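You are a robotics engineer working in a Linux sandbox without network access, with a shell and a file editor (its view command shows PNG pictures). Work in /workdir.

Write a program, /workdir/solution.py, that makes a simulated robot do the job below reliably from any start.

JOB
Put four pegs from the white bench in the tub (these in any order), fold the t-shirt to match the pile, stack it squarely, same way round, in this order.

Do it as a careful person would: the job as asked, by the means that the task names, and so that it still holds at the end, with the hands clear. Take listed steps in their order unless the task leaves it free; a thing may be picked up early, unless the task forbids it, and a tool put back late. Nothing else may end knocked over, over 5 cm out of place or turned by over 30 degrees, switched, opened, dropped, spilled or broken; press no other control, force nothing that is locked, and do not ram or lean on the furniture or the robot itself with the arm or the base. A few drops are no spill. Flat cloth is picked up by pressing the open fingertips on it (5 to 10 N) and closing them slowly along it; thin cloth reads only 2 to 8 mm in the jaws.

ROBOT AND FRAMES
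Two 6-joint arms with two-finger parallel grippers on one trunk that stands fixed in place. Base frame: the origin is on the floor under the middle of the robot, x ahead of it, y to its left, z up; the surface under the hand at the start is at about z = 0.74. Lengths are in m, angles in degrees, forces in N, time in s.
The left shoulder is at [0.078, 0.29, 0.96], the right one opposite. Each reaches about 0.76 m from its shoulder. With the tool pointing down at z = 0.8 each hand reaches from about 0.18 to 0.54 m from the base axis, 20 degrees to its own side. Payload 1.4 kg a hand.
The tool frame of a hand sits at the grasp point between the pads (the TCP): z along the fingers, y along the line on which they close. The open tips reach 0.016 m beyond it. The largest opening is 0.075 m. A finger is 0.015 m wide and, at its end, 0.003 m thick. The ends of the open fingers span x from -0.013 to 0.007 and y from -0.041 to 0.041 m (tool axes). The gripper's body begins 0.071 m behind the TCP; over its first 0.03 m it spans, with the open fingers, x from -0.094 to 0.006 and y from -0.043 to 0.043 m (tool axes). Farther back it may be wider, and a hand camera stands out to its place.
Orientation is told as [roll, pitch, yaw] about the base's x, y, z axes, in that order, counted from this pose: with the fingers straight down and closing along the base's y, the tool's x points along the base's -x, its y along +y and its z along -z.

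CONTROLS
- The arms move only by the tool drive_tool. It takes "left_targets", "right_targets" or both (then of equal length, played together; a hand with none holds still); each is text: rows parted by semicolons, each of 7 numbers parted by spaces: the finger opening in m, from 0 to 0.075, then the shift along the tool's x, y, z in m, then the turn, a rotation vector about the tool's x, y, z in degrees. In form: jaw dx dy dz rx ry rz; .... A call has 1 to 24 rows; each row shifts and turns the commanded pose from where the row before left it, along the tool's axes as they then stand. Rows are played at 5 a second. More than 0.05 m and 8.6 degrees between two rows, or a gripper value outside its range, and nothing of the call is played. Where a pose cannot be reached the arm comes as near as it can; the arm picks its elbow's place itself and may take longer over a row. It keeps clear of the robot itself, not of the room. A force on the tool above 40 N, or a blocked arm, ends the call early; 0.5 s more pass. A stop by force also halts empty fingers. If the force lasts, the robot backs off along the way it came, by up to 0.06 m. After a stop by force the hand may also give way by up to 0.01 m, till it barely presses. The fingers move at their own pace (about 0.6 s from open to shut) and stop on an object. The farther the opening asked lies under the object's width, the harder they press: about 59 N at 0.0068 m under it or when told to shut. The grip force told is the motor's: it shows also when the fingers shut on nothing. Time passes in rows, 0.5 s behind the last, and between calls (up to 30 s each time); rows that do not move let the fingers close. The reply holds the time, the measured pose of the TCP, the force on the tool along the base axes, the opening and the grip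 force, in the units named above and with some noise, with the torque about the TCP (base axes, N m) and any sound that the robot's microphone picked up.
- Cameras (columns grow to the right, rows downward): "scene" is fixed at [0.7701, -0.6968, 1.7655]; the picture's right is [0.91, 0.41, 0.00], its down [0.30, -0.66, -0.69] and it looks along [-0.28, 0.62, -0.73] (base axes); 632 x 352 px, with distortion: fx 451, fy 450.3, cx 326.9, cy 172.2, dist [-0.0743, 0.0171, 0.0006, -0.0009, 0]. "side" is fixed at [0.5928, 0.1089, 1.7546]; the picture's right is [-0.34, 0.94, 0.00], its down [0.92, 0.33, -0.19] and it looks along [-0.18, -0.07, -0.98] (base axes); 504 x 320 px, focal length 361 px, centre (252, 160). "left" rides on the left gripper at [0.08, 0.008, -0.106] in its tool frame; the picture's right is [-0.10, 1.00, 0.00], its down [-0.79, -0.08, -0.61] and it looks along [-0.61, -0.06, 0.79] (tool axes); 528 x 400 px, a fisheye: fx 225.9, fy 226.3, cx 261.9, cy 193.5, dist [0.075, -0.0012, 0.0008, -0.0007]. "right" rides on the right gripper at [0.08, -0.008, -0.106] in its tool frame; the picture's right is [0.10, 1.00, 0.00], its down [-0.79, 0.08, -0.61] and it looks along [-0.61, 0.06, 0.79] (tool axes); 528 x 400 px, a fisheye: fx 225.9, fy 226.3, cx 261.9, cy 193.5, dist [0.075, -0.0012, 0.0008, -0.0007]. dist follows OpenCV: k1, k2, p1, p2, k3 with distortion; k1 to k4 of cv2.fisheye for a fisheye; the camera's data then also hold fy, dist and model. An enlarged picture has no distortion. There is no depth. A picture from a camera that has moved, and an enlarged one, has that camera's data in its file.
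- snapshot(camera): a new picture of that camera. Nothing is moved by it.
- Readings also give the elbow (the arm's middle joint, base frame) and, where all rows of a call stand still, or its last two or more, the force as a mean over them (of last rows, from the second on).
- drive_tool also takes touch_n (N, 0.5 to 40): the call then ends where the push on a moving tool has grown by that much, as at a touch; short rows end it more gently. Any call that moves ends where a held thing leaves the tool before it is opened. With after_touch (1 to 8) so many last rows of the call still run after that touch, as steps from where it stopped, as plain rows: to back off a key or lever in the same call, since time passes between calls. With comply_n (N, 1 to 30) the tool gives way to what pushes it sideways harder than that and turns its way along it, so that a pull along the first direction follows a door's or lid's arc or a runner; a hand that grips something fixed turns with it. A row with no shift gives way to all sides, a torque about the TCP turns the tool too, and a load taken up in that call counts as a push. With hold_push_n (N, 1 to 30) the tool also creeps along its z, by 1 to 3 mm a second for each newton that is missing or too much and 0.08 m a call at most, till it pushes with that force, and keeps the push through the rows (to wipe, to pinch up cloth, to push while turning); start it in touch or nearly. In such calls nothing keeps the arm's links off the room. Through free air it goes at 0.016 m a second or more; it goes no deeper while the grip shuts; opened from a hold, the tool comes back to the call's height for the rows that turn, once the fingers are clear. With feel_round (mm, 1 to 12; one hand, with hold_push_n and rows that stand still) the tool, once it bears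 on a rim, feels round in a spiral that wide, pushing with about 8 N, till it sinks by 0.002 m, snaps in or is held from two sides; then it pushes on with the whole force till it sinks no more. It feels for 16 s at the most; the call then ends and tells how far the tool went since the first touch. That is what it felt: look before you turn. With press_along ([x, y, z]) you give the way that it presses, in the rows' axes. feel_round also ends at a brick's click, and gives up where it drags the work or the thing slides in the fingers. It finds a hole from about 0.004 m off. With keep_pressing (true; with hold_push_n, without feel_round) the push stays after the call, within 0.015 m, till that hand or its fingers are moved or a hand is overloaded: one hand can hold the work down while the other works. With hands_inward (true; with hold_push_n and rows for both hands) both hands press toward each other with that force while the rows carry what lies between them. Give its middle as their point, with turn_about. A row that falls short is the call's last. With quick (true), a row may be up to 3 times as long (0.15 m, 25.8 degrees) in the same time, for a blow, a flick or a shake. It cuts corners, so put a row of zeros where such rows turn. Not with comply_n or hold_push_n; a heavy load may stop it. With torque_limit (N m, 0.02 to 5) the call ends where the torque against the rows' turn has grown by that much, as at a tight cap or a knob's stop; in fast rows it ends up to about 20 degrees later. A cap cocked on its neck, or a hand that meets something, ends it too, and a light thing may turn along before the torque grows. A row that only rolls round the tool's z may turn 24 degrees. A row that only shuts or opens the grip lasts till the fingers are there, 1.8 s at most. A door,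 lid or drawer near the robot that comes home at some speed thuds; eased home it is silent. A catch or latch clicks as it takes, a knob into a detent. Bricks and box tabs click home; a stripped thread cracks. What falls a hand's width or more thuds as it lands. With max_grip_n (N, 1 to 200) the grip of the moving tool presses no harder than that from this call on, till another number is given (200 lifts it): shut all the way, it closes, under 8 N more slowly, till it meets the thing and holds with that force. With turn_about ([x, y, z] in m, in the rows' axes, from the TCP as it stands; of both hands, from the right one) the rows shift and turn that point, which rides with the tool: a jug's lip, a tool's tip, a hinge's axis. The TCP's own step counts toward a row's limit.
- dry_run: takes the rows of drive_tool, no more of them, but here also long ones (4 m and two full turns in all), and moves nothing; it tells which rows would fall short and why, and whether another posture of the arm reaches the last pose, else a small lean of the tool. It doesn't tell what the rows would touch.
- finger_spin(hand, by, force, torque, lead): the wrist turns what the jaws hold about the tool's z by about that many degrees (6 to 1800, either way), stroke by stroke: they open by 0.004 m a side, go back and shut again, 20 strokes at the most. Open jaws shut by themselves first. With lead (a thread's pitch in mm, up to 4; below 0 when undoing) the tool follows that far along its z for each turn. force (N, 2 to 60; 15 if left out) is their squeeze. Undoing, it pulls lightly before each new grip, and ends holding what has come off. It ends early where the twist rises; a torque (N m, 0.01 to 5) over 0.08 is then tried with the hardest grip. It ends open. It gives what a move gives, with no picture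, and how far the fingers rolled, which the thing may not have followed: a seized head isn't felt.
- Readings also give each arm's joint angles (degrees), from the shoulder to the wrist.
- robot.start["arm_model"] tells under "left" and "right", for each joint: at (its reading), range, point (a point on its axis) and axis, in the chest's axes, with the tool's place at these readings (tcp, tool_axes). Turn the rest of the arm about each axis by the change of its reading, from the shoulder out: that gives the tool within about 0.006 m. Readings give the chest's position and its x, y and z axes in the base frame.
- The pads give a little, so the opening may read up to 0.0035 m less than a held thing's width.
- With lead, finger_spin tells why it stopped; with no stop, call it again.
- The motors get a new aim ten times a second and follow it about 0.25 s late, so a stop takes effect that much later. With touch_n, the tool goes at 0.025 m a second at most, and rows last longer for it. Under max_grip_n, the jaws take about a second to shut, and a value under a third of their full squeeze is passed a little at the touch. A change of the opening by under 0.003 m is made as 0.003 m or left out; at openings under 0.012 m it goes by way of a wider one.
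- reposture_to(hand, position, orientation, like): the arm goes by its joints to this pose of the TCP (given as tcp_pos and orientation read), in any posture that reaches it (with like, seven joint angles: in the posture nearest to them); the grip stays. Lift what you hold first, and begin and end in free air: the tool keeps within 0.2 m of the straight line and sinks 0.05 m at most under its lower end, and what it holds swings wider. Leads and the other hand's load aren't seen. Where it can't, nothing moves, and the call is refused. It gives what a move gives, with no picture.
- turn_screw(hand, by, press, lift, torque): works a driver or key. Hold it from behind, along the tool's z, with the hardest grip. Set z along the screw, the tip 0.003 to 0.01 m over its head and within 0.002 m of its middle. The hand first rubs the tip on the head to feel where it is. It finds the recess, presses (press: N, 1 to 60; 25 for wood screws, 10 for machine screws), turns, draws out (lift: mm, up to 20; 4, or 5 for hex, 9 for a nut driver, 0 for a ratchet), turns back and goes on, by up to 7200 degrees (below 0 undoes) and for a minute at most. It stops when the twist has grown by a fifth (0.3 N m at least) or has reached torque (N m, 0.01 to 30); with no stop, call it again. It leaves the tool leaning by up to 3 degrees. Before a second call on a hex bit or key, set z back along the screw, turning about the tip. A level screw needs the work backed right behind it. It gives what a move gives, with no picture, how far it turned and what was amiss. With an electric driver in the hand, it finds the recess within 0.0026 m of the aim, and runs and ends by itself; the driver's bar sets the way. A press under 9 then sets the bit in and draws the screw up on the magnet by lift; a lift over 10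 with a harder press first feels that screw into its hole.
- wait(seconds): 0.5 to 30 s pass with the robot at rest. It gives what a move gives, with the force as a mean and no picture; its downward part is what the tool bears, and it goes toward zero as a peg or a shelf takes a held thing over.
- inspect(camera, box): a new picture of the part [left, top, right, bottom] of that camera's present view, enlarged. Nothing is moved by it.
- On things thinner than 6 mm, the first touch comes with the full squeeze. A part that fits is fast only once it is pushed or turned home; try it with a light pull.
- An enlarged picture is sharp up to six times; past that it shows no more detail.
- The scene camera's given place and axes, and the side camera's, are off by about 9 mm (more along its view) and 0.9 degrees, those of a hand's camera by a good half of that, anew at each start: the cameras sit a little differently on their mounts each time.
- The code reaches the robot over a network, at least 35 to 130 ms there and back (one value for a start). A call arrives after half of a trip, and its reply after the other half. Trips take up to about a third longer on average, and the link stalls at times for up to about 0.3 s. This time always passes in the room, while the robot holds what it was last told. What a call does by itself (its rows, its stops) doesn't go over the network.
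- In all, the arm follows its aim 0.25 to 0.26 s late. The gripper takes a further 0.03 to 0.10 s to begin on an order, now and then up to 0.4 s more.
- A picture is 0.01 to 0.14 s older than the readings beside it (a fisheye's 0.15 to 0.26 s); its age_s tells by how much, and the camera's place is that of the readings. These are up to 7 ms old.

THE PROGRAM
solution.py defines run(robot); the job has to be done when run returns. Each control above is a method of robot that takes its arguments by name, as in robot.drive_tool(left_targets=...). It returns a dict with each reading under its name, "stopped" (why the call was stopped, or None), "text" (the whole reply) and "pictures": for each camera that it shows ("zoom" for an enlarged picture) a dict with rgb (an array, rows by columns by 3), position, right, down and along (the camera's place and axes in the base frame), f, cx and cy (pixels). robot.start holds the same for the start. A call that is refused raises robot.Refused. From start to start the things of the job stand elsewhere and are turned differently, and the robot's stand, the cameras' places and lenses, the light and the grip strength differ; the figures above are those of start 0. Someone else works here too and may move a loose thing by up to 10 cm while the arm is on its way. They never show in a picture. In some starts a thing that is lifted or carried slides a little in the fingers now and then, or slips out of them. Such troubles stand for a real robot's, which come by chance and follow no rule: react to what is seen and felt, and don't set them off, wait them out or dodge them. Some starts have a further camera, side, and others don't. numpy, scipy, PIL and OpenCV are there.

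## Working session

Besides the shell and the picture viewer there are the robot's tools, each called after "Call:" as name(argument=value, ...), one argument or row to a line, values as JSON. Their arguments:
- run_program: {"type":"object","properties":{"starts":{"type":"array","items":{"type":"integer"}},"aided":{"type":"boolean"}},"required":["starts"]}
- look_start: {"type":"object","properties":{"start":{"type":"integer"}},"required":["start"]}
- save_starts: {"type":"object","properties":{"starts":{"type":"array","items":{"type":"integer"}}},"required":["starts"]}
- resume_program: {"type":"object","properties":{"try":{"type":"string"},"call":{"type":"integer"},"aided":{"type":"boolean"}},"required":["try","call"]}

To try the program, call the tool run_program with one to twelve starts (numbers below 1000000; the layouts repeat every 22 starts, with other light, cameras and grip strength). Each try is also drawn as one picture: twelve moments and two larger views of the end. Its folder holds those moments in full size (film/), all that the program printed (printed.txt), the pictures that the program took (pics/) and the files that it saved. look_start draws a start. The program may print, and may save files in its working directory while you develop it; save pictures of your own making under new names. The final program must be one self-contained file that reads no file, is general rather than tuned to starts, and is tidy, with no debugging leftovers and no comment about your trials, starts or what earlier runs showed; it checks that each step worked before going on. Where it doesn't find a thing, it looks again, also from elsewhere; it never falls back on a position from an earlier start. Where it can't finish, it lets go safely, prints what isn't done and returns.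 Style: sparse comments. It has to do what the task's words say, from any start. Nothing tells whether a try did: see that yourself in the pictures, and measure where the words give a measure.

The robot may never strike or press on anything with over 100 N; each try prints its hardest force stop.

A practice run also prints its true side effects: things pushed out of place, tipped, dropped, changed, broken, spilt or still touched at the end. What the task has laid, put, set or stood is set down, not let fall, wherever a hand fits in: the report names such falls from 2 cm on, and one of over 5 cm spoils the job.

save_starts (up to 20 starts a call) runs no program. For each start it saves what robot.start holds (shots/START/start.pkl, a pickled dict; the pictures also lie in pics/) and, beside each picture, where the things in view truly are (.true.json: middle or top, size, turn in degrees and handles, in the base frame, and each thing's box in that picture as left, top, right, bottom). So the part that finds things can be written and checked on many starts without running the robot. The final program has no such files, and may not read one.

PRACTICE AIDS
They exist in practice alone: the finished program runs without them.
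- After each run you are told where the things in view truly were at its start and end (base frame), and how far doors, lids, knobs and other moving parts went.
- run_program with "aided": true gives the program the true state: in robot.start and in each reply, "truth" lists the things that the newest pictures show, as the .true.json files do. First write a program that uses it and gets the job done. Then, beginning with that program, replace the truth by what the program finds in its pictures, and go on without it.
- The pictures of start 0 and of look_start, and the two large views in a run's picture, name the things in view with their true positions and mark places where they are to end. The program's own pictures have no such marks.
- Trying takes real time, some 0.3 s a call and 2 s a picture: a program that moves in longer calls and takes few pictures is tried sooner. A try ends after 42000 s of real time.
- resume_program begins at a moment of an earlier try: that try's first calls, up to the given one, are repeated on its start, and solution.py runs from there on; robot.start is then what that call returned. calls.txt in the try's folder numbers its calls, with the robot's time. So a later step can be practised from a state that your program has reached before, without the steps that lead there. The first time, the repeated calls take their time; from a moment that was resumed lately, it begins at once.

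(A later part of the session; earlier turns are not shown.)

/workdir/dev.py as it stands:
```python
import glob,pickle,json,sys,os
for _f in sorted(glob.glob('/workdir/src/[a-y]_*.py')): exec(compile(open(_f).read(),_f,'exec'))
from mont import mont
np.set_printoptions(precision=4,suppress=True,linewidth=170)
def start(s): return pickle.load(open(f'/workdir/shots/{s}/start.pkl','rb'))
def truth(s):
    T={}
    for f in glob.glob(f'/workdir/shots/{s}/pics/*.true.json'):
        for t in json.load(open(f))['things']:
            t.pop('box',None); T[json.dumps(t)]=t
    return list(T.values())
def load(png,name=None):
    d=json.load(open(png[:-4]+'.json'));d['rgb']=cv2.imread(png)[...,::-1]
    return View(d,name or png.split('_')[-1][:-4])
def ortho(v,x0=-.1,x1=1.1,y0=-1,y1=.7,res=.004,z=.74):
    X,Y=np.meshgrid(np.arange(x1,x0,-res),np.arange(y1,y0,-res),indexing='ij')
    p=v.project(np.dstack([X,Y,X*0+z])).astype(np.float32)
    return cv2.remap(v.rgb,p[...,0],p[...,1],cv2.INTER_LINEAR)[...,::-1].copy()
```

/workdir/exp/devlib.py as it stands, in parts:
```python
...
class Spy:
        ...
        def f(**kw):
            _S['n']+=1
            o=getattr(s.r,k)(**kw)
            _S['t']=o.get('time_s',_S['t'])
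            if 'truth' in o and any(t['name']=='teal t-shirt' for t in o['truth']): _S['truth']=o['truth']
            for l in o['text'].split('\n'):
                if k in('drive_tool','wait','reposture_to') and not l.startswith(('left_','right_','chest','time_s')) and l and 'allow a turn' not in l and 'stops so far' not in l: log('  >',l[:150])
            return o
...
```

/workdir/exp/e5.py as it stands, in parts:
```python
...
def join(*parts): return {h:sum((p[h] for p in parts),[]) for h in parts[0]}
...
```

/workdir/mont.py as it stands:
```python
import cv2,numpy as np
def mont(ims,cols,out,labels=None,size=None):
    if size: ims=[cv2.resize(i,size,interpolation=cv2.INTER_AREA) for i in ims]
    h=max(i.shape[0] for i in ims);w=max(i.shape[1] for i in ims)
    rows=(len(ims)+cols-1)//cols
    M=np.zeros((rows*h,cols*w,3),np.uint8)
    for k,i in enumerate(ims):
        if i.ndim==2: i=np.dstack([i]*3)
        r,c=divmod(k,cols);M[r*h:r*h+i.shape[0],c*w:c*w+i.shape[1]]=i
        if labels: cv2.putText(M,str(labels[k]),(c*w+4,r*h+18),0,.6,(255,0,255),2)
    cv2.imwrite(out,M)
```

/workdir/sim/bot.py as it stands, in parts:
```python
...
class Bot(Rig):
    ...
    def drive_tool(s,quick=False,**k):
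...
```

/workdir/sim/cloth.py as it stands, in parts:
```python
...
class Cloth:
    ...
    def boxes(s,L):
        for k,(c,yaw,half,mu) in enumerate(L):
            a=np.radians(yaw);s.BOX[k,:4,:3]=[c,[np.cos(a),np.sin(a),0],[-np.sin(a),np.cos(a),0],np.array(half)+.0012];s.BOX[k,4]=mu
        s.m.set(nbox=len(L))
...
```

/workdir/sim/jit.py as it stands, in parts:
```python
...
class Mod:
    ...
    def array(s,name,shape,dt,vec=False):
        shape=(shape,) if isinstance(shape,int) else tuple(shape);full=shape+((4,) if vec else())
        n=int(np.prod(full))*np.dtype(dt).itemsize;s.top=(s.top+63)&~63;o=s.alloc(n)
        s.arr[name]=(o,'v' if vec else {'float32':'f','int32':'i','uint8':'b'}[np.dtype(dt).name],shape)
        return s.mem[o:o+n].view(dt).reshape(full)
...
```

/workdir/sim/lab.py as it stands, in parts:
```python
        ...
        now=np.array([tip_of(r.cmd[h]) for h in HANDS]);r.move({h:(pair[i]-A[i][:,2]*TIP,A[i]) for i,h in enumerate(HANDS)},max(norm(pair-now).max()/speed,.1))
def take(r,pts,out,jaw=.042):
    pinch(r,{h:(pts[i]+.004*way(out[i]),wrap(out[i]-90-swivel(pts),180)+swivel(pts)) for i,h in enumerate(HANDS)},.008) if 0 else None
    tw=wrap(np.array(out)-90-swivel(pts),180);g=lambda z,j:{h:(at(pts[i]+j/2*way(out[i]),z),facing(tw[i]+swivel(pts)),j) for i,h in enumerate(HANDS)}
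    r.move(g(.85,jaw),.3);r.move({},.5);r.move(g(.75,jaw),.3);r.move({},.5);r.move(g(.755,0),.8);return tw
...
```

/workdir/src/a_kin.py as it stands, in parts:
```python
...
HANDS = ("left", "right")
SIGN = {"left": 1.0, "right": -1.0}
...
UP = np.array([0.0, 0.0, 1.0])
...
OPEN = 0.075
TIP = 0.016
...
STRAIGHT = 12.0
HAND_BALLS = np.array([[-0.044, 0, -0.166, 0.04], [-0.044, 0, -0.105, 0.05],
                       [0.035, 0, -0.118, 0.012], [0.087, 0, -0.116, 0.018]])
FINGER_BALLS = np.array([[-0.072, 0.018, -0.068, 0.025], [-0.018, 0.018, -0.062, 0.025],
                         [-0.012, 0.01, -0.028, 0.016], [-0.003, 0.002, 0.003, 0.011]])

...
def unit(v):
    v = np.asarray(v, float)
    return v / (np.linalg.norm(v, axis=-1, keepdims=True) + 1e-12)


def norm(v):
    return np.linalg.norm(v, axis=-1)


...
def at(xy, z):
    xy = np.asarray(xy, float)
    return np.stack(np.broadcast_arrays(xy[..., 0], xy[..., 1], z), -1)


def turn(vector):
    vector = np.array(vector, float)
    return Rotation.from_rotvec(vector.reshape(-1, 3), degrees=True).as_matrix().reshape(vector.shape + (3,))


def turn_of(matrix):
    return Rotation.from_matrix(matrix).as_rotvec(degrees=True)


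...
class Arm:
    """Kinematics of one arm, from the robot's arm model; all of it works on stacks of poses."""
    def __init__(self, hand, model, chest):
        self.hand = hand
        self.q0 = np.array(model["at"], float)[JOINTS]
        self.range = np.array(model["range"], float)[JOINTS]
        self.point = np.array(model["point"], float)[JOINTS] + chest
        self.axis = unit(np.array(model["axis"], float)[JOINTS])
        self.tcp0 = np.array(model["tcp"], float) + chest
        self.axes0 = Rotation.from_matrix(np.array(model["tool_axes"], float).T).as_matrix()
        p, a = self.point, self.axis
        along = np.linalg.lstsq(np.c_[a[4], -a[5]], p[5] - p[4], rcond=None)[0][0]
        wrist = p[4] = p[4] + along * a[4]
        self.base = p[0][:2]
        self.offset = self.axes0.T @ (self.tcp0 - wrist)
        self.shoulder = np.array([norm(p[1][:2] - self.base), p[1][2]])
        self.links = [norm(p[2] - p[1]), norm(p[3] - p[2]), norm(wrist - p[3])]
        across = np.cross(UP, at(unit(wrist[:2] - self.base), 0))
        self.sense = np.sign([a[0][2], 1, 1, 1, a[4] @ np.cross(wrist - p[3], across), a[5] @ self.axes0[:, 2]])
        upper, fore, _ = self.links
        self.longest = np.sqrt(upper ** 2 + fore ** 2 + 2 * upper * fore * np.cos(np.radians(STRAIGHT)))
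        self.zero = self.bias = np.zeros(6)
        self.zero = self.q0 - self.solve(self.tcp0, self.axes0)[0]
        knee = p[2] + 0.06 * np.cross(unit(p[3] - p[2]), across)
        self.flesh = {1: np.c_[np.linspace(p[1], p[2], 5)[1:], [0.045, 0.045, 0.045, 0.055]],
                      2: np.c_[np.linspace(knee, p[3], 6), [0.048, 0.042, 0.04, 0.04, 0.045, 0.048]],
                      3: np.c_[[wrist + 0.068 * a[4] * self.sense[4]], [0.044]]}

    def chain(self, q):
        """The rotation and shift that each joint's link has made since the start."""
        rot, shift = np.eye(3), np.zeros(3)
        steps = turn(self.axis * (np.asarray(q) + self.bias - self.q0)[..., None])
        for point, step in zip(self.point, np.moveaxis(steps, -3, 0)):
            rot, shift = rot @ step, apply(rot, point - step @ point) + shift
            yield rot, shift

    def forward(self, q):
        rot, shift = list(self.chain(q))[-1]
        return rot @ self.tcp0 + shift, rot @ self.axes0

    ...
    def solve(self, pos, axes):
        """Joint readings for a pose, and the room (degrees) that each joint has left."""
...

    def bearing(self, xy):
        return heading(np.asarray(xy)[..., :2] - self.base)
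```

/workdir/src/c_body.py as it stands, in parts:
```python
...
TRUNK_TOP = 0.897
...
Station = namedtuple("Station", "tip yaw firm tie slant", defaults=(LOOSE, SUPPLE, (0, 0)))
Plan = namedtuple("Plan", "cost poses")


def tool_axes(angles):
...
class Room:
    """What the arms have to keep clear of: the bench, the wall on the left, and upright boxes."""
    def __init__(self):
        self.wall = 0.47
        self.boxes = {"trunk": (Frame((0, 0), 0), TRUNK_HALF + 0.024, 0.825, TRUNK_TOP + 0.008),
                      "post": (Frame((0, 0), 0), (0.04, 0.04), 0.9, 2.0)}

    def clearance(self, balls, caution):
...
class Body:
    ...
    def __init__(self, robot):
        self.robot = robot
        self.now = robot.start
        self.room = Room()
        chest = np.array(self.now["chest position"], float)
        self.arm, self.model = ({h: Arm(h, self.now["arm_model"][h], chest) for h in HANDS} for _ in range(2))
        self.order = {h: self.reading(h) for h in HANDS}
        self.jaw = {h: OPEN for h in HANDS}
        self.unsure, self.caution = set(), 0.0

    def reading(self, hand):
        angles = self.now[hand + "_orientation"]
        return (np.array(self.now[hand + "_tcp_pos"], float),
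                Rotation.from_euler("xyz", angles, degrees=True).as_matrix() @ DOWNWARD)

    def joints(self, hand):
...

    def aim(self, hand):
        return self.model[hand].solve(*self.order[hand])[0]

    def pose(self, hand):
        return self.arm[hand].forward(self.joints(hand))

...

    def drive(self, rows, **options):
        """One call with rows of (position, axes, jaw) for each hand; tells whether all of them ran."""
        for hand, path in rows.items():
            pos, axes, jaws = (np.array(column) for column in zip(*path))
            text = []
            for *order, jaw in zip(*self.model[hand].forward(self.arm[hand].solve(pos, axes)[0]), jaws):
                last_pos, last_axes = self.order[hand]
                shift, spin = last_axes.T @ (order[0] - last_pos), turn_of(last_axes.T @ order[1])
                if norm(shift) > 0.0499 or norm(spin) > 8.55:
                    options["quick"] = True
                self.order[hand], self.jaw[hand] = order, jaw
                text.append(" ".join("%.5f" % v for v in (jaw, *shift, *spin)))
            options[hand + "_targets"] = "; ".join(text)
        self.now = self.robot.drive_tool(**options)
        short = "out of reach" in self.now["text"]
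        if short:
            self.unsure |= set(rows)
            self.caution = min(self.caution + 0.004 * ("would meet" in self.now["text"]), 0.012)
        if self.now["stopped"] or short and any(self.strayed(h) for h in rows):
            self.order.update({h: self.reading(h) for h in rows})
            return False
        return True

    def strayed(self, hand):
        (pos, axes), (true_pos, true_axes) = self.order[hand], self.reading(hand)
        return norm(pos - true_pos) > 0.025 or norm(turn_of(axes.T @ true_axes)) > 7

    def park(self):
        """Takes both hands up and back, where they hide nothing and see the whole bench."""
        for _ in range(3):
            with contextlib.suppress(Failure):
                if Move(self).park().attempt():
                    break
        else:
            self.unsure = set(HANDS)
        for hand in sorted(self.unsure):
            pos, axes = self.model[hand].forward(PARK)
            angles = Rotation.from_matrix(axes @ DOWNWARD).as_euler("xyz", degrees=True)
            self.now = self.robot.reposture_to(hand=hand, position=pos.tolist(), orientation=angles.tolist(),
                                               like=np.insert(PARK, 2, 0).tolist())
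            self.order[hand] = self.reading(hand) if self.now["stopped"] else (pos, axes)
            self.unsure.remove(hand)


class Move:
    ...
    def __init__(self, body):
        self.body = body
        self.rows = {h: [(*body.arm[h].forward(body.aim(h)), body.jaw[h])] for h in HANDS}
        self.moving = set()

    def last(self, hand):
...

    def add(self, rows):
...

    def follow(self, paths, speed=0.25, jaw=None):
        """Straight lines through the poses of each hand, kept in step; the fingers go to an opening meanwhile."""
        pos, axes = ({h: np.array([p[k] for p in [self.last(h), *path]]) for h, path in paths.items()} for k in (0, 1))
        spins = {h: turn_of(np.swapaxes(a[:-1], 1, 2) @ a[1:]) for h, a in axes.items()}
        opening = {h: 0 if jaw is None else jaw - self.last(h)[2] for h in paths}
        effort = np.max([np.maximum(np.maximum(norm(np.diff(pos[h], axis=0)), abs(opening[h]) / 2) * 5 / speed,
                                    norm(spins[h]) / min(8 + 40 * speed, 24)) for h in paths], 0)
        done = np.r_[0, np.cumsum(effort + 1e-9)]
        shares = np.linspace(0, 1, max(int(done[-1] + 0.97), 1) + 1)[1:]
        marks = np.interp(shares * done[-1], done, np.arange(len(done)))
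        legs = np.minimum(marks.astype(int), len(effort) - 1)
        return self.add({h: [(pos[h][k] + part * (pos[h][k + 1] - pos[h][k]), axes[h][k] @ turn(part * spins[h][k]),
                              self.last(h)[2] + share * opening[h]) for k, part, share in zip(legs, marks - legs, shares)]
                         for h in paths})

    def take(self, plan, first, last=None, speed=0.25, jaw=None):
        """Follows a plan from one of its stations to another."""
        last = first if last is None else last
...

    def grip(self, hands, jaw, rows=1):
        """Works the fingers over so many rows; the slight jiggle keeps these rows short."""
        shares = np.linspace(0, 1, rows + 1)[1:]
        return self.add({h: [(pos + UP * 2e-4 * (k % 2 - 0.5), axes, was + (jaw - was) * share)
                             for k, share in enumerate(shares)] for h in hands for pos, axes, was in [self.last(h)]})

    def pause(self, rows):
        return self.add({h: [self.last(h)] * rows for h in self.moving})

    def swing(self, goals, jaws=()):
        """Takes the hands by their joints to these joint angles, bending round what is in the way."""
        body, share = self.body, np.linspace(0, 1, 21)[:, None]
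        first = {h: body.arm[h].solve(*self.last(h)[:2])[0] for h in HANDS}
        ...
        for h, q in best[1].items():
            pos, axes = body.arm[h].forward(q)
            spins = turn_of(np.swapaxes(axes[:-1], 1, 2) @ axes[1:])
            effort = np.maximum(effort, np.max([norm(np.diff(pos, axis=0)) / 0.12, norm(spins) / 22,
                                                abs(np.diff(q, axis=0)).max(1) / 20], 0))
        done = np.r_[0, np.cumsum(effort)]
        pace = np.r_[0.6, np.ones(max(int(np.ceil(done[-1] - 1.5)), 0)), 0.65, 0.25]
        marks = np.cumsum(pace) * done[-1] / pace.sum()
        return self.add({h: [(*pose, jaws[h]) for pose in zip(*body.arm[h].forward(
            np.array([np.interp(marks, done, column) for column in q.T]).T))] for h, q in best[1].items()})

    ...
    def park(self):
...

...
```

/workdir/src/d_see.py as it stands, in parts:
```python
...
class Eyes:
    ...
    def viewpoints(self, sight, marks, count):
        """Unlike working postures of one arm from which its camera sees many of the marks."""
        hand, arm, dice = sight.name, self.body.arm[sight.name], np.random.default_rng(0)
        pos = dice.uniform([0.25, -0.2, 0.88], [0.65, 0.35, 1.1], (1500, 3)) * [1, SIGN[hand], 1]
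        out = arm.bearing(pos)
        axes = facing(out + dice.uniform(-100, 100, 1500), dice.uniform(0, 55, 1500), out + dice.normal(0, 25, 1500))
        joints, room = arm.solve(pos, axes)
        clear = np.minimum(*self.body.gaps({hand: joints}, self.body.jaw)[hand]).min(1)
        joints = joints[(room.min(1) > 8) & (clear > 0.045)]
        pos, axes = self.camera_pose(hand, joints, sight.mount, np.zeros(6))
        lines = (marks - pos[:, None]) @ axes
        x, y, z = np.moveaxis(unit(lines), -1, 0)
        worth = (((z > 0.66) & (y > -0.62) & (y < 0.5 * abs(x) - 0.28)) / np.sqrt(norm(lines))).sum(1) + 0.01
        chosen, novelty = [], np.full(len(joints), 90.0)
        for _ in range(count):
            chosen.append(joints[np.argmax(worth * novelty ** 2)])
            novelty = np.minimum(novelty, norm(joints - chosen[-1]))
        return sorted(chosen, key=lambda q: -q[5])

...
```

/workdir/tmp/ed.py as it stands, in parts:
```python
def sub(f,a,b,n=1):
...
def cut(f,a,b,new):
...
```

```bash
cd /workdir && cat > tmp/k4.py <<'EOF'
exec(open('/workdir/dev.py').read())
import collections
ARM,BOD=pickle.load(open('tmp/dry.pkl','rb'))
AS={}
for s in(0,5,11,14,18,19):
    M,_=pickle.load(open(f'runs/015_start{s}/dry.pkl','rb'));AS[s]={h:Arm(h,M[h],np.array(start(s)['chest position'])) for h in HANDS}
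def frames(a,q):
    p=a.point;across=np.cross(UP,at(unit(p[4][:2]-a.base),0));L=list(a.chain(q));F=[]
    for i in(1,2,3):
        x=unit(p[i+1]-p[i]);R=np.c_[x,across,np.cross(x,across)];F.append(np.c_[L[i][0]@R,L[i][0]@p[i]+L[i][1]])
    pos,ax=a.forward(q);F.append(np.c_[ax,pos]);return np.array(F)
FA=np.array([[frames(AS[s][x],Q[x]) for x in HANDS] for s,h,Q,sh,B,d in ARM]);hitA=np.array([x[3]>=0 for x in ARM])
FB=np.array([frames(AS[s][h],Q[h]) for s,h,Q,sh,B,d in BOD]);hitB=np.array([x[3]>=0 for x in BOD]);hB=np.array([SIGN[x[1]] for x in BOD])
link=np.array([0]*4+[1]*6+[2]+[3]*12);B=ARM[0][4]['left'];P=np.array([np.r_[FA[0,0,l][:,:3].T@(b[:3]-FA[0,0,l][:,3]),b[3]] for l,b in zip(link,B)])
print(np.c_[link,P*1e3].round(), AS[0]['left'].links,AS[0]['left'].offset,AS[0]['left'].shoulder,AS[0]['left'].base)
pickle.dump((FA,hitA,FB,hitB,hB,link,P),open('tmp/dry2.pkl','wb'))
# where finger tips stop, in the frames of the other arm's links
pts=[]
for F,hit,x in zip(FA,hitA,ARM):
    a,b=x[4]['left'],x[4]['right'];G=norm(a[:,None,:3]-b[:,:3])-a[:,None,3]-b[:,3];i,j=np.unravel_index(G.argmin(),G.shape)
    if hit and G.min()>.02:
        for k,(m,n,c) in enumerate(((i,j,b[j]),(j,i,a[i]))):
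            if m<8 and n>8: f=F[k,1];pts.append(np.r_[k,m,n,f[:,:3].T@(c[:3]-f[:,3])*1e3,c[3]*1e3,G.min()*1e3])
print(np.array(pts)[::4].round().astype(int))
EOF
python3 - < tmp/k4.py
```

```text
[[   0.   66.   -0.    0.   45.]
 [   0.  132.   -0.   -0.   45.]
 [   0.  198.   -0.   -0.   45.]
 [   0.  264.   -0.    0.   55.]
 [   1.    0.   -0.   60.   48.]
 [   1.   50.   -0.   48.   42.]
 [   1.  101.   -0.   36.   40.]
 [   1.  151.   -0.   24.   40.]
 [   1.  202.   -0.   12.   45.]
 [   1.  252.   -0.    0.   48.]
 [   2.   74.    0.   68.   44.]
 [   3.  -44.   -0. -166.   40.]
 [   3.  -44.   -0. -105.   50.]
 [   3.   35.    0. -118.   12.]
 [   3.   87.   -0. -116.   18.]
 [   3.  -72.   39.  -68.   25.]
 [   3.  -72.  -39.  -68.   25.]
 [   3.  -18.   39.  -62.   25.]
 [   3.  -18.  -39.  -62.   25.]
 [   3.  -12.   31.  -28.   16.]
 [   3.  -12.  -31.  -28.   16.]
 [   3.   -3.   23.    3.   11.]
 [   3.   -3.  -23.    3.   11.]] [np.float64(0.26398981040941727), np.float64(0.25222392828595785), np.float64(0.07407075581108731)] [ 0.0441 -0.0001  0.1662] [0.02 0.96] [0.06   0.3001]
[[   0    3   10   28 -122   40   44   32]
 [   1    5   10   62  115   76   44   32]
 [   0    3   15   23  -98   40   25   28]
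 [   0    4   22   30  -74   93   11   27]
 [   0    4   15   29  -90   79   25   23]
 [   1    3    9   46  115   -9   48   21]
 [   0    4   10   26 -113   86   44   27]
 [   0    3   10    5 -119   29   44   23]
 [   1    4   10   14  108   88   44   20]
 [   0    3   15   -8 -104   35   25   30]
 [   0    4   10   29 -103  100   44   22]
 [   0    6   18  110  -81   -9   25   28]
 [   0    5   10   42 -124   49   44   39]
 [   1    6   10   91  106   46   44   23]
 [   0    7   22  161  -90   12   11   40]
 [   0    6   10   92 -111    6   44   31]
 [   1    3   16   48   98   13   25   30]
 [   0    5   10   83 -105   74   44   27]
 [   1    5   10   48  120   46   44   34]
 [   0    4   10   36 -119   75   44   33]
 [   0    3   15   35 -109   37   25   40]
 [   0    6   16   92  -95   46   25   31]
 [   1    5   16   47  100   54   25   33]
 [   1    4   22   -3   81   67   11   22]
 [   1    3   16   41  111   31   25   42]
 [   0    5   16   78  -86   56   25   24]
 [   1    5   21   65   92   62   11   41]
 [   1    6   21  105   76   48   11   26]
 [   1    5   10   57  114   44   44   28]
 [   0    5   16   47  -88   31   25   23]]
```

```bash
cd /workdir && cat > tmp/k5.py <<'EOF'
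import pickle,numpy as np
from scipy import optimize
np.set_printoptions(suppress=True,linewidth=170)
FA,hitA,FB,hitB,hB,link,P=pickle.load(open('tmp/dry2.pkl','rb'));nm=lambda v:np.linalg.norm(v,axis=-1)
# free balls: (link,x,y,z,r,paired)
B0=np.array([[0,66,0,0,45,0],[0,132,0,0,40,0],[0,198,0,0,40,0],[0,264,0,0,55,0],[1,40,0,50,70,0],[1,95,0,45,65,0],[1,150,0,25,55,0],[1,202,0,12,42,0],[1,252,0,0,45,0],[2,74,0,68,38,0],[2,40,0,30,30,0],
 [3,-44,0,-166,35,0],[3,-44,0,-105,42,0],[3,35,0,-118,12,0],[3,87,0,-116,18,0],[3,-72,39,-68,25,1],[3,-18,39,-62,25,1],[3,-12,31,-28,16,1],[3,-3,23,3,11,1]],float)
pair=B0[:,5]>0;L=np.r_[B0[:,0],B0[pair,0]].astype(int)
def balls(F,B):
    B=np.vstack([B,B[pair]*[1,-1,1,1]]);G=F[:,L];return np.einsum('nkij,kj->nki',G[...,:3],B[:,:3])+G[...,3],B[:,3]
def gaps(x):
    B=(B0[:,1:5]+x[:-4].reshape(-1,4))/1e3;B[~pair,1]=0;(a,r),(b,_)=balls(FA[:,0],B),balls(FA[:,1],B)
    G=np.sqrt(np.maximum((a*a).sum(-1)[:,:,None]+(b*b).sum(-1)[:,None]-2*a@b.transpose(0,2,1),0))-r[:,None]-r;G=G.reshape(len(G),-1)
    c,_=balls(FB,B);hx,hy,lo,hi=np.array([149,404,825,905]+x[-4:])/1e3;o=np.array([abs(c[...,0])-hx,abs(c[...,1])-hy,np.maximum(lo-c[...,2],c[...,2]-hi)]);T=np.sqrt((np.maximum(o,0)**2).sum(0))+np.minimum(o.max(0),0)-r
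    return G,T[:,1:]
def res(x):
    G,T=gaps(x);g=np.r_[G.min(1),T.min(1)]*1e3;hit=np.r_[hitA,hitB];g=np.where(hit,g,np.minimum(g+3,0));g=np.where(g>0,2.5*g,g)/4
    return np.r_[g/(1+g*g/25)**.25,x/8]
o=optimize.least_squares(res,np.zeros(len(B0)*4+4),diff_step=None,max_nfev=25,x_scale=5);x=o.x;print(np.c_[B0[:,0],(B0[:,1:5]+x[:-4].reshape(-1,4))].round(),x[-4:]+[149,404,825,905])
G,T=gaps(x);n=len(L)
for k in range(n):
    m=hitA&((G.argmin(1)//n==k)|(G.argmin(1)%n==k));t=hitB&(T.argmin(1)+1==k)
    print(k,m.sum(),m.any() and(np.percentile(G.min(1)[m],[0,10,50,90,100])*1e3).round(),'|',t.sum(),t.any() and(np.percentile(T.min(1)[t],[0,10,50,90,100])*1e3).round())
EOF
time python3 - < tmp/k5.py
```

```text
[[   0.   78.    0.    0.   49.]
 [   0.   -0.    0.    0.   92.]
 [   0.  180.    0.    3.   48.]
 [   0.  264.    0.   -2.   58.]
 [   1.   34.    0.   37.   82.]
 [   1.   93.   -0.   33.   45.]
 [   1.  151.    0.   27.   35.]
 [   1.  206.    0.   19.   41.]
 [   1.  252.    0.    2.   51.]
 [   2.   72.    0.   66.   39.]
 [   2.   29.   -0.    2.   46.]
 [   3.  -43.    0. -172.   33.]
 [   3.  -55.    0. -117.   34.]
 [   3.   42.   -0.  -95.    9.]
 [   3.   96.   -0. -120.    7.]
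 [   3.  -86.   29.  -56.   11.]
 [   3.   -7.   30.  -68.   13.]
 [   3.   -2.   13.  -19.   12.]
 [   3.   -4.    8.   13.    8.]] [125.01041435 403.63823036 825.         867.60558707]
0 5 [-7. -6. -2.  2.  2.] | 0 False
1 3 [-32. -29. -16.  -4.  -1.] | 599 [-0. -0. -0.  0.  0.]
2 25 [-19. -12.  -4.   3.   6.] | 0 False
3 14 [-7. -4. -1.  2.  2.] | 0 False
4 345 [-29. -14.  -3.   4.   9.] | 0 False
5 21 [-7. -6. -1.  1.  2.] | 0 False
6 50 [-11.  -6.  -2.   2.   4.] | 0 False
7 101 [-12.  -8.  -2.   2.   5.] | 0 False
8 280 [-15.  -7.  -2.   2.   7.] | 2 [-1. -1. -1. -1. -1.]
9 757 [-32.  -9.  -2.   3.  16.] | 0 False
10 55 [-7. -5. -2.  1.  4.] | 0 False
11 76 [-13.  -5.  -2.   1.  10.] | 0 False
12 45 [-13.  -8.  -3.   6.   9.] | 0 False
13 2 [-0. -0.  0.  0.  1.] | 0 False
14 164 [-15.  -8.  -2.   3.  16.] | 1 [-2. -2. -2. -2. -2.]
15 141 [-24.  -8.  -1.   3.   9.] | 0 False
16 17 [-15. -10.  -3.   4.   6.] | 0 False
17 12 [-8. -7. -3.  3.  8.] | 0 False
18 114 [-19.  -8.  -2.   3.   8.] | 0 False
19 131 [-19.  -9.  -3.   2.   7.] | 0 False
20 25 [-14.  -7.  -2.   3.   9.] | 0 False
21 15 [-10.  -6.  -2.   3.   7.] | 0 False
22 102 [-29. -11.  -2.   2.  10.] | 1 [-0. -0. -0. -0. -0.]
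real	0m35.862s
user	0m33.480s
sys	0m5.175s
```

```bash
cd /workdir && cat > tmp/k6.py <<'EOF'
exec(open('/workdir/dev.py').read())
ARM,BOD=pickle.load(open('tmp/dry.pkl','rb'));FA,hitA,FB,hitB,hB,link,P=pickle.load(open('tmp/dry2.pkl','rb'))
room=Room();room.wall=9;room.boxes={k:(f,hf,lo+1,hi+1) for k,(f,hf,lo,hi) in room.boxes.items()};o=[]
for s,h,Q,sh,B,d in BOD:
    c=room.clearance(B[h]+[0,0,1,0],0);c[:2]=1
    if sh>=0 and c.min()>.016: i=c.argmin();o.append(np.r_[i,B[h][i,:3]*1e3,c.min()*1e3,Q[h][3:]])
o=np.array(sorted(o,key=lambda r:(r[0],r[3]))).round().astype(int);print(len(o));print(o[::3])
def balls(F,L,B): G=F[:,L];return np.einsum('nkij,kj->nki',G[...,:3],B[:,:3])+G[...,3]
def ev(extra):
    E=np.array(extra,float).reshape(-1,4)/1e3;B=np.vstack([P,E,E*[1,-1,1,1]]);L=np.r_[link,[1]*2*len(E)].astype(int);a,b=balls(FA[:,0],L,B),balls(FA[:,1],L,B);r=B[:,3]
    return (np.sqrt(np.maximum((a*a).sum(-1)[:,:,None]+(b*b).sum(-1)[:,None]-2*a@b.transpose(0,2,1),0))-r[:,None]-r).reshape(len(a),-1)*1e3
for e in([20,35,40,50,75,30,45,45],[15,30,40,55,85,30,40,45],[35,20,40,65],[25,30,40,55,110,25,30,45]):
    G=ev(e);g=G.min(1);n=int(G.shape[1]**.5);print(e,np.percentile(g[hitA],[1,10,50,90,98,99.5,100]).round(),[(int(k//n),int(k%n),round(v)) for k,v in zip(G.argmin(1)[hitA],g[hitA]) if v>12][:14])
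EOF
python3 - < tmp/k6.py
```

```text
55
[[   3  -82 -110 1017   26   61   75   61]
 [  11  206 -175  923   20  -15  112  101]
 [  14  177  -23  798   21  -16  120   24]
 [  14  173  124  800   17   -3   74   30]
 [  14  179 -186  806   18   21  137   71]
 [  14  182  241  813   17  -20   38   12]
 [  14  184 -337  819   18  -14   63    1]
 [  14  112  444  833   22   58   44  -61]
 [  14  185 -238  845   18   19  108  102]
 [  14  187  143  850   20   -2  103   57]
 [  14  184 -205  858   17  -11   90   34]
 [  14  103 -343  985   62   44   95  -19]
 [  14   77  252 1013   90   48   85   15]
 [  19  181  375  913   17   49   85   26]
 [  21  172 -198  925   20   63   98   12]
 [  21  153 -233  943   27   75   56 -106]
 [  22  178    3  839   18   69   73   56]
 [  22  128 -412  935   20   63   85   19]
 [  22  142 -166  947   31   65   48    2]]
[20, 35, 40, 50, 75, 30, 45, 45] [-31. -22. -10.   1.   7.  11.  12.] [(5, 21, 12), (25, 21, 12)]
[15, 30, 40, 55, 85, 30, 40, 45] [-33. -22. -10.   1.   7.  12.  13.] [(5, 21, 12), (26, 21, 13), (15, 23, 12), (21, 24, 13)]
[35, 20, 40, 65] [-28. -20. -10.   0.   5.   8.  12.] []
[25, 30, 40, 55, 110, 25, 30, 45] [-37. -23. -10.   0.   7.  11.  13.] [(5, 21, 12), (25, 21, 13), (21, 23, 13), (25, 21, 13)]
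```

```bash
cd /workdir
python3 show.py runs/014_start11 runs/014_start14 runs/014_start12 "only=('fold','draw','end')" res=.002 cols=4 lines=False "box=(.22,.72,-.25,.35)"
```

```text
(no output)
```

View /workdir/v/a.png

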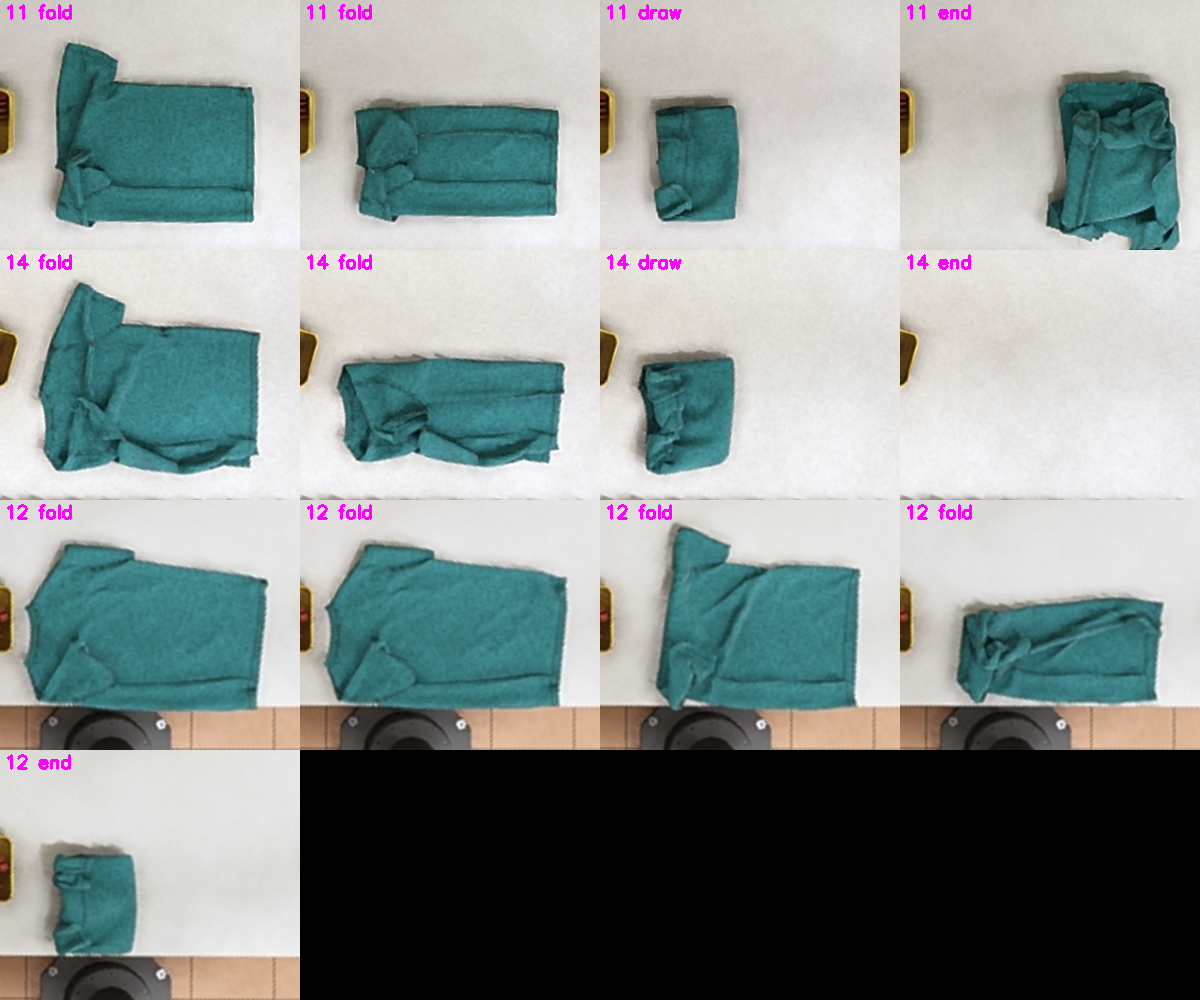

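```bash
cd /workdir/tmp && cat ed.py && cat > p1.py <<'EOF'
from ed import *
f='a_kin'
sub(f,'''HAND_BALLS = np.array([[-0.044, 0, -0.166, 0.04], [-0.044, 0, -0.105, 0.05],
                       [0.035, 0, -0.118, 0.012], [0.087, 0, -0.116, 0.018]])
FINGER_BALLS = np.array([[-0.072, 0.018, -0.068, 0.025], [-0.018, 0.018, -0.062, 0.025],
                         [-0.012, 0.01, -0.028, 0.016], [-0.003, 0.002, 0.003, 0.011]])''','''STIFFNESS = np.array([75.0, 75, 75, 14, 14, 14])
HAND_BALLS = np.array([[-0.044, 0, -0.168, 0.036], [-0.048, 0, -0.11, 0.043],
                       [0.038, 0, -0.11, 0.012], [0.092, 0, -0.118, 0.02]])
FINGER_BALLS = np.array([[-0.078, 0.013, -0.063, 0.021], [-0.014, 0.013, -0.064, 0.021],
                         [-0.009, 0.005, -0.026, 0.014], [-0.003, 0.001, 0.005, 0.011]])''')
sub(f,'''        knee = p[2] + 0.06 * np.cross(unit(p[3] - p[2]), across)
''','''        knee = p[2] + 0.035 * unit(p[3] - p[2]) + 0.04 * np.cross(unit(p[3] - p[2]), across)
''')
sub(f,"[0.045, 0.045, 0.045, 0.055]","[0.048, 0.048, 0.048, 0.058]")
sub(f,"[0.048, 0.042, 0.04, 0.04, 0.045, 0.048]","[0.084, 0.055, 0.044, 0.042, 0.046, 0.051]")
sub(f,'''    def bearing(self''','''    def pressing(self, q):
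        """By how much the joints' aims must lead them for the fingertips to press down with one newton."""
        pos, axes = self.forward(q)
        levers = [np.cross(rot @ axis, pos + TIP * axes[:, 2] - rot @ point - shift)[2]
                  for axis, point, (rot, shift) in zip(self.axis, self.point, self.chain(q))]
        return np.degrees(-np.array(levers) / STIFFNESS)

    def bearing(self''')
f='c_body'
sub(f,"TRUNK_HALF + 0.024, 0.825, TRUNK_TOP + 0.008)","TRUNK_HALF + 0.032, 0.805, TRUNK_TOP + 0.018)")
sub(f,'''Plan = namedtuple("Plan", "cost poses")
''','''Plan = namedtuple("Plan", "cost poses")
Row = namedtuple("Row", "pos axes jaw press", defaults=(0,))
''')
sub(f,'''        self.order = {h: self.reading(h) for h in HANDS}
        self.jaw = {h: OPEN for h in HANDS}
''','''        self.order = {h: self.reading(h) for h in HANDS}
        self.row = {h: Row(*self.pose(h), OPEN) for h in HANDS}
        self.aim = {h: self.joints(h) for h in HANDS}
''')
sub(f,'''    def aim(self, hand):
        return self.model[hand].solve(*self.order[hand])[0]

''','')
cut(f,'    def drive(self','    def park(self):\n        """Takes','''    def drive(self, rows, **options):
        """One call with rows for one hand or both; tells whether all of them ran."""
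        for hand, path in rows.items():
            arm, text = self.arm[hand], []
            aims = arm.solve(np.array([row.pos for row in path]), np.array([row.axes for row in path]))[0]
            leads = [row.press * arm.pressing(q) if row.press else 0 * q for row, q in zip(path, aims)]
            for pos, axes, row in zip(*self.model[hand].forward(aims + leads), path):
                last_pos, last_axes = self.order[hand]
                shift, spin = last_axes.T @ (pos - last_pos), turn_of(last_axes.T @ axes)
                if norm(shift) > 0.0499 or norm(spin) > 8.55:
                    options["quick"] = True
                self.order[hand] = pos, axes
                text.append(" ".join("%.5f" % v for v in (row.jaw, *shift, *spin)))
            self.row[hand], self.aim[hand] = path[-1], aims[-1]
            options[hand + "_targets"] = "; ".join(text)
        self.now = self.robot.drive_tool(**options)
        short = "out of reach" in self.now["text"]
        if short:
            self.unsure |= set(rows)
            self.caution = min(self.caution + 0.003 * ("would meet" in self.now["text"]), 0.009)
        if self.now["stopped"] or short and any(self.strayed(h) for h in rows):
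            for hand in rows:
                self.stand(hand, self.reading(hand))
            return False
        return True

    def stand(self, hand, pose):
        self.order[hand], self.aim[hand] = pose, self.model[hand].solve(*pose)[0]
        self.row[hand] = self.row[hand]._replace(press=0)

    def strayed(self, hand):
        row, (pos, axes) = self.row[hand], self.pose(hand)
        return norm(row.pos - pos) > 0.025 or norm(turn_of(row.axes.T @ axes)) > 8

''')
sub(f,'''            self.order[hand] = self.reading(hand) if self.now["stopped"] else (pos, axes)
''','''            self.stand(hand, self.reading(hand) if self.now["stopped"] else (pos, axes))
''')
sub(f,"[(*body.arm[h].forward(body.aim(h)), body.jaw[h])]","[Row(*body.arm[h].forward(body.aim[h]), *body.row[h][2:])]")
cut(f,'    def follow(','    def take(','''    def follow(self, paths, speed=0.25, jaw=None):
        """Straight lines through the poses of each hand, kept in step; the fingers go to an opening meanwhile."""
        first = {h: self.last(h) for h in paths}
        pos, axes = ({h: np.array([p[k] for p in [first[h], *path]]) for h, path in paths.items()} for k in (0, 1))
        spins = {h: turn_of(np.swapaxes(a[:-1], 1, 2) @ a[1:]) for h, a in axes.items()}
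        opening = {h: 0 if jaw is None else jaw - first[h].jaw for h in paths}
        effort = np.max([np.maximum(np.maximum(norm(np.diff(pos[h], axis=0)), abs(opening[h]) / 2) * 5 / speed,
                                    norm(spins[h]) / min(8 + 40 * speed, 24)) for h in paths], 0)
        done = np.r_[0, np.cumsum(effort + 1e-9)]
        shares = np.linspace(0, 1, max(int(done[-1] + 0.97), 1) + 1)[1:]
        marks = np.interp(shares * done[-1], done, np.arange(len(done)))
        legs = np.minimum(marks.astype(int), len(effort) - 1)
        return self.add({h: [Row(pos[h][k] + part * (pos[h][k + 1] - pos[h][k]), axes[h][k] @ turn(part * spins[h][k]),
                                 first[h].jaw + share * opening[h], first[h].press)
                             for k, part, share in zip(legs, marks - legs, shares)] for h in paths})

''')
cut(f,'    def grip(','    def pause(','''    def grip(self, hands, jaw, rows=1):
        """Works the fingers over so many rows; the slight jiggle keeps these rows short."""
        shares = np.linspace(0, 1, rows + 1)[1:]
        return self.add({h: [Row(pos + UP * 2e-4 * (k % 2 - 0.5), axes, was + (jaw - was) * share, press)
                             for k, share in enumerate(shares)] for h in hands for pos, axes, was, press in [self.last(h)]})

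    def press(self, hands, force, rows=1):
        """Changes the force with which the fingertips bear on what is under them."""
        return self.add({h: [self.last(h)._replace(press=press) for press in np.linspace(self.last(h).press, force, rows + 1)[1:]]
                         for h in hands})

''')
sub(f,"self.last(h)[2]","self.last(h).jaw",3)
sub(f,"[(*pose, jaws[h]) for pose","[Row(*pose, jaws[h]) for pose")
sub('d_see',"self.body.gaps({hand: joints}, self.body.jaw)","self.body.gaps({hand: joints}, dict.fromkeys(HANDS, OPEN))")
EOF
python3 p1.py && cd .. && python3 - < tmp/k3.py | tail -n +2
```

```text
def sub(f,a,b,n=1):
    p='/workdir/'+(f if '/' in f else 'src/'+f+'.py');s=open(p).read();assert s.count(a)>=1,(f,a[:70]);assert n!=1 or s.count(a)==1,('many',f,a[:70]);open(p,'w').write(s.replace(a,b))
def cut(f,a,b,new):
    p='/workdir/'+(f if '/' in f else 'src/'+f+'.py');s=open(p).read();i=s.index(a);j=s.index(b,i) if b else len(s);open(p,'w').write(s[:i]+new+s[j:])
ball 0 1 [-12. -12. -12. -12. -12.]
ball 1 14 [-22. -21. -18. -17.  -9.]
ball 2 20 [-20. -18. -14.  -5.  -3.]
ball 3 10 [-16. -12.  -5.  -1.  -0.]
ball 4 341 [-42. -22. -11.  -2.   5.]
ball 5 10 [-24. -21. -17. -11.  -5.]
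ball 6 30 [-22. -20. -15.  -7.  -0.]
ball 7 53 [-26. -19. -13.  -3.   2.]
ball 8 115 [-26. -19. -11.  -1.   5.]
ball 9 276 [-21. -15.  -8.  -2.   9.]
ball 10 823 [-33. -22. -13.  -5.   3.]
ball 11 98 [-23. -16. -10.  -3.   3.]
ball 12 41 [-25. -21. -12.  -5.   1.]
ball 13 1 [-11. -11. -11. -11. -11.]
ball 14 168 [-32. -24. -15. -11.  -1.]
ball 15 141 [-33. -20.  -9.  -1.   6.]
ball 16 139 [-30. -19. -10.  -2.   3.]
ball 17 18 [-26. -26. -17.  -8.  -2.]
ball 18 22 [-26. -23. -15. -12. -11.]
ball 19 10 [-26. -22. -17. -12.  -8.]
ball 20 7 [-33. -25. -17. -10.  -7.]
ball 21 117 [-29. -18.  -7.   0.   9.]
ball 22 111 [-42. -20.  -9.   1.   6.]
body 0 6 [17. 19. 26. 29. 29.]
body 4 2 [2. 2. 2. 3. 3.]
body 9 62 [-52. -46. -33. -18. -10.]
body 11 36 [-38. -33. -21.  -2.   6.]
body 12 10 [-41. -32. -14.   0.   2.]
body 13 1 [-13. -13. -13. -13. -13.]
body 14 142 [-56. -36.  -7.   4.  12.]
body 15 68 [-41. -27.  -4.   1.   5.]
body 16 61 [-46. -35.  -7.   1.   4.]
body 17 63 [-39. -27.  -8.  -1.  12.]
body 18 55 [-40. -26. -10.  -3.   2.]
body 19 17 [-34. -31. -15.  -1.  13.]
body 20 8 [-29. -27. -19.  -5.  -3.]
body 21 38 [-37. -33. -15.   9.  26.]
body 22 34 [-40. -30. -14.  10.  20.]
```

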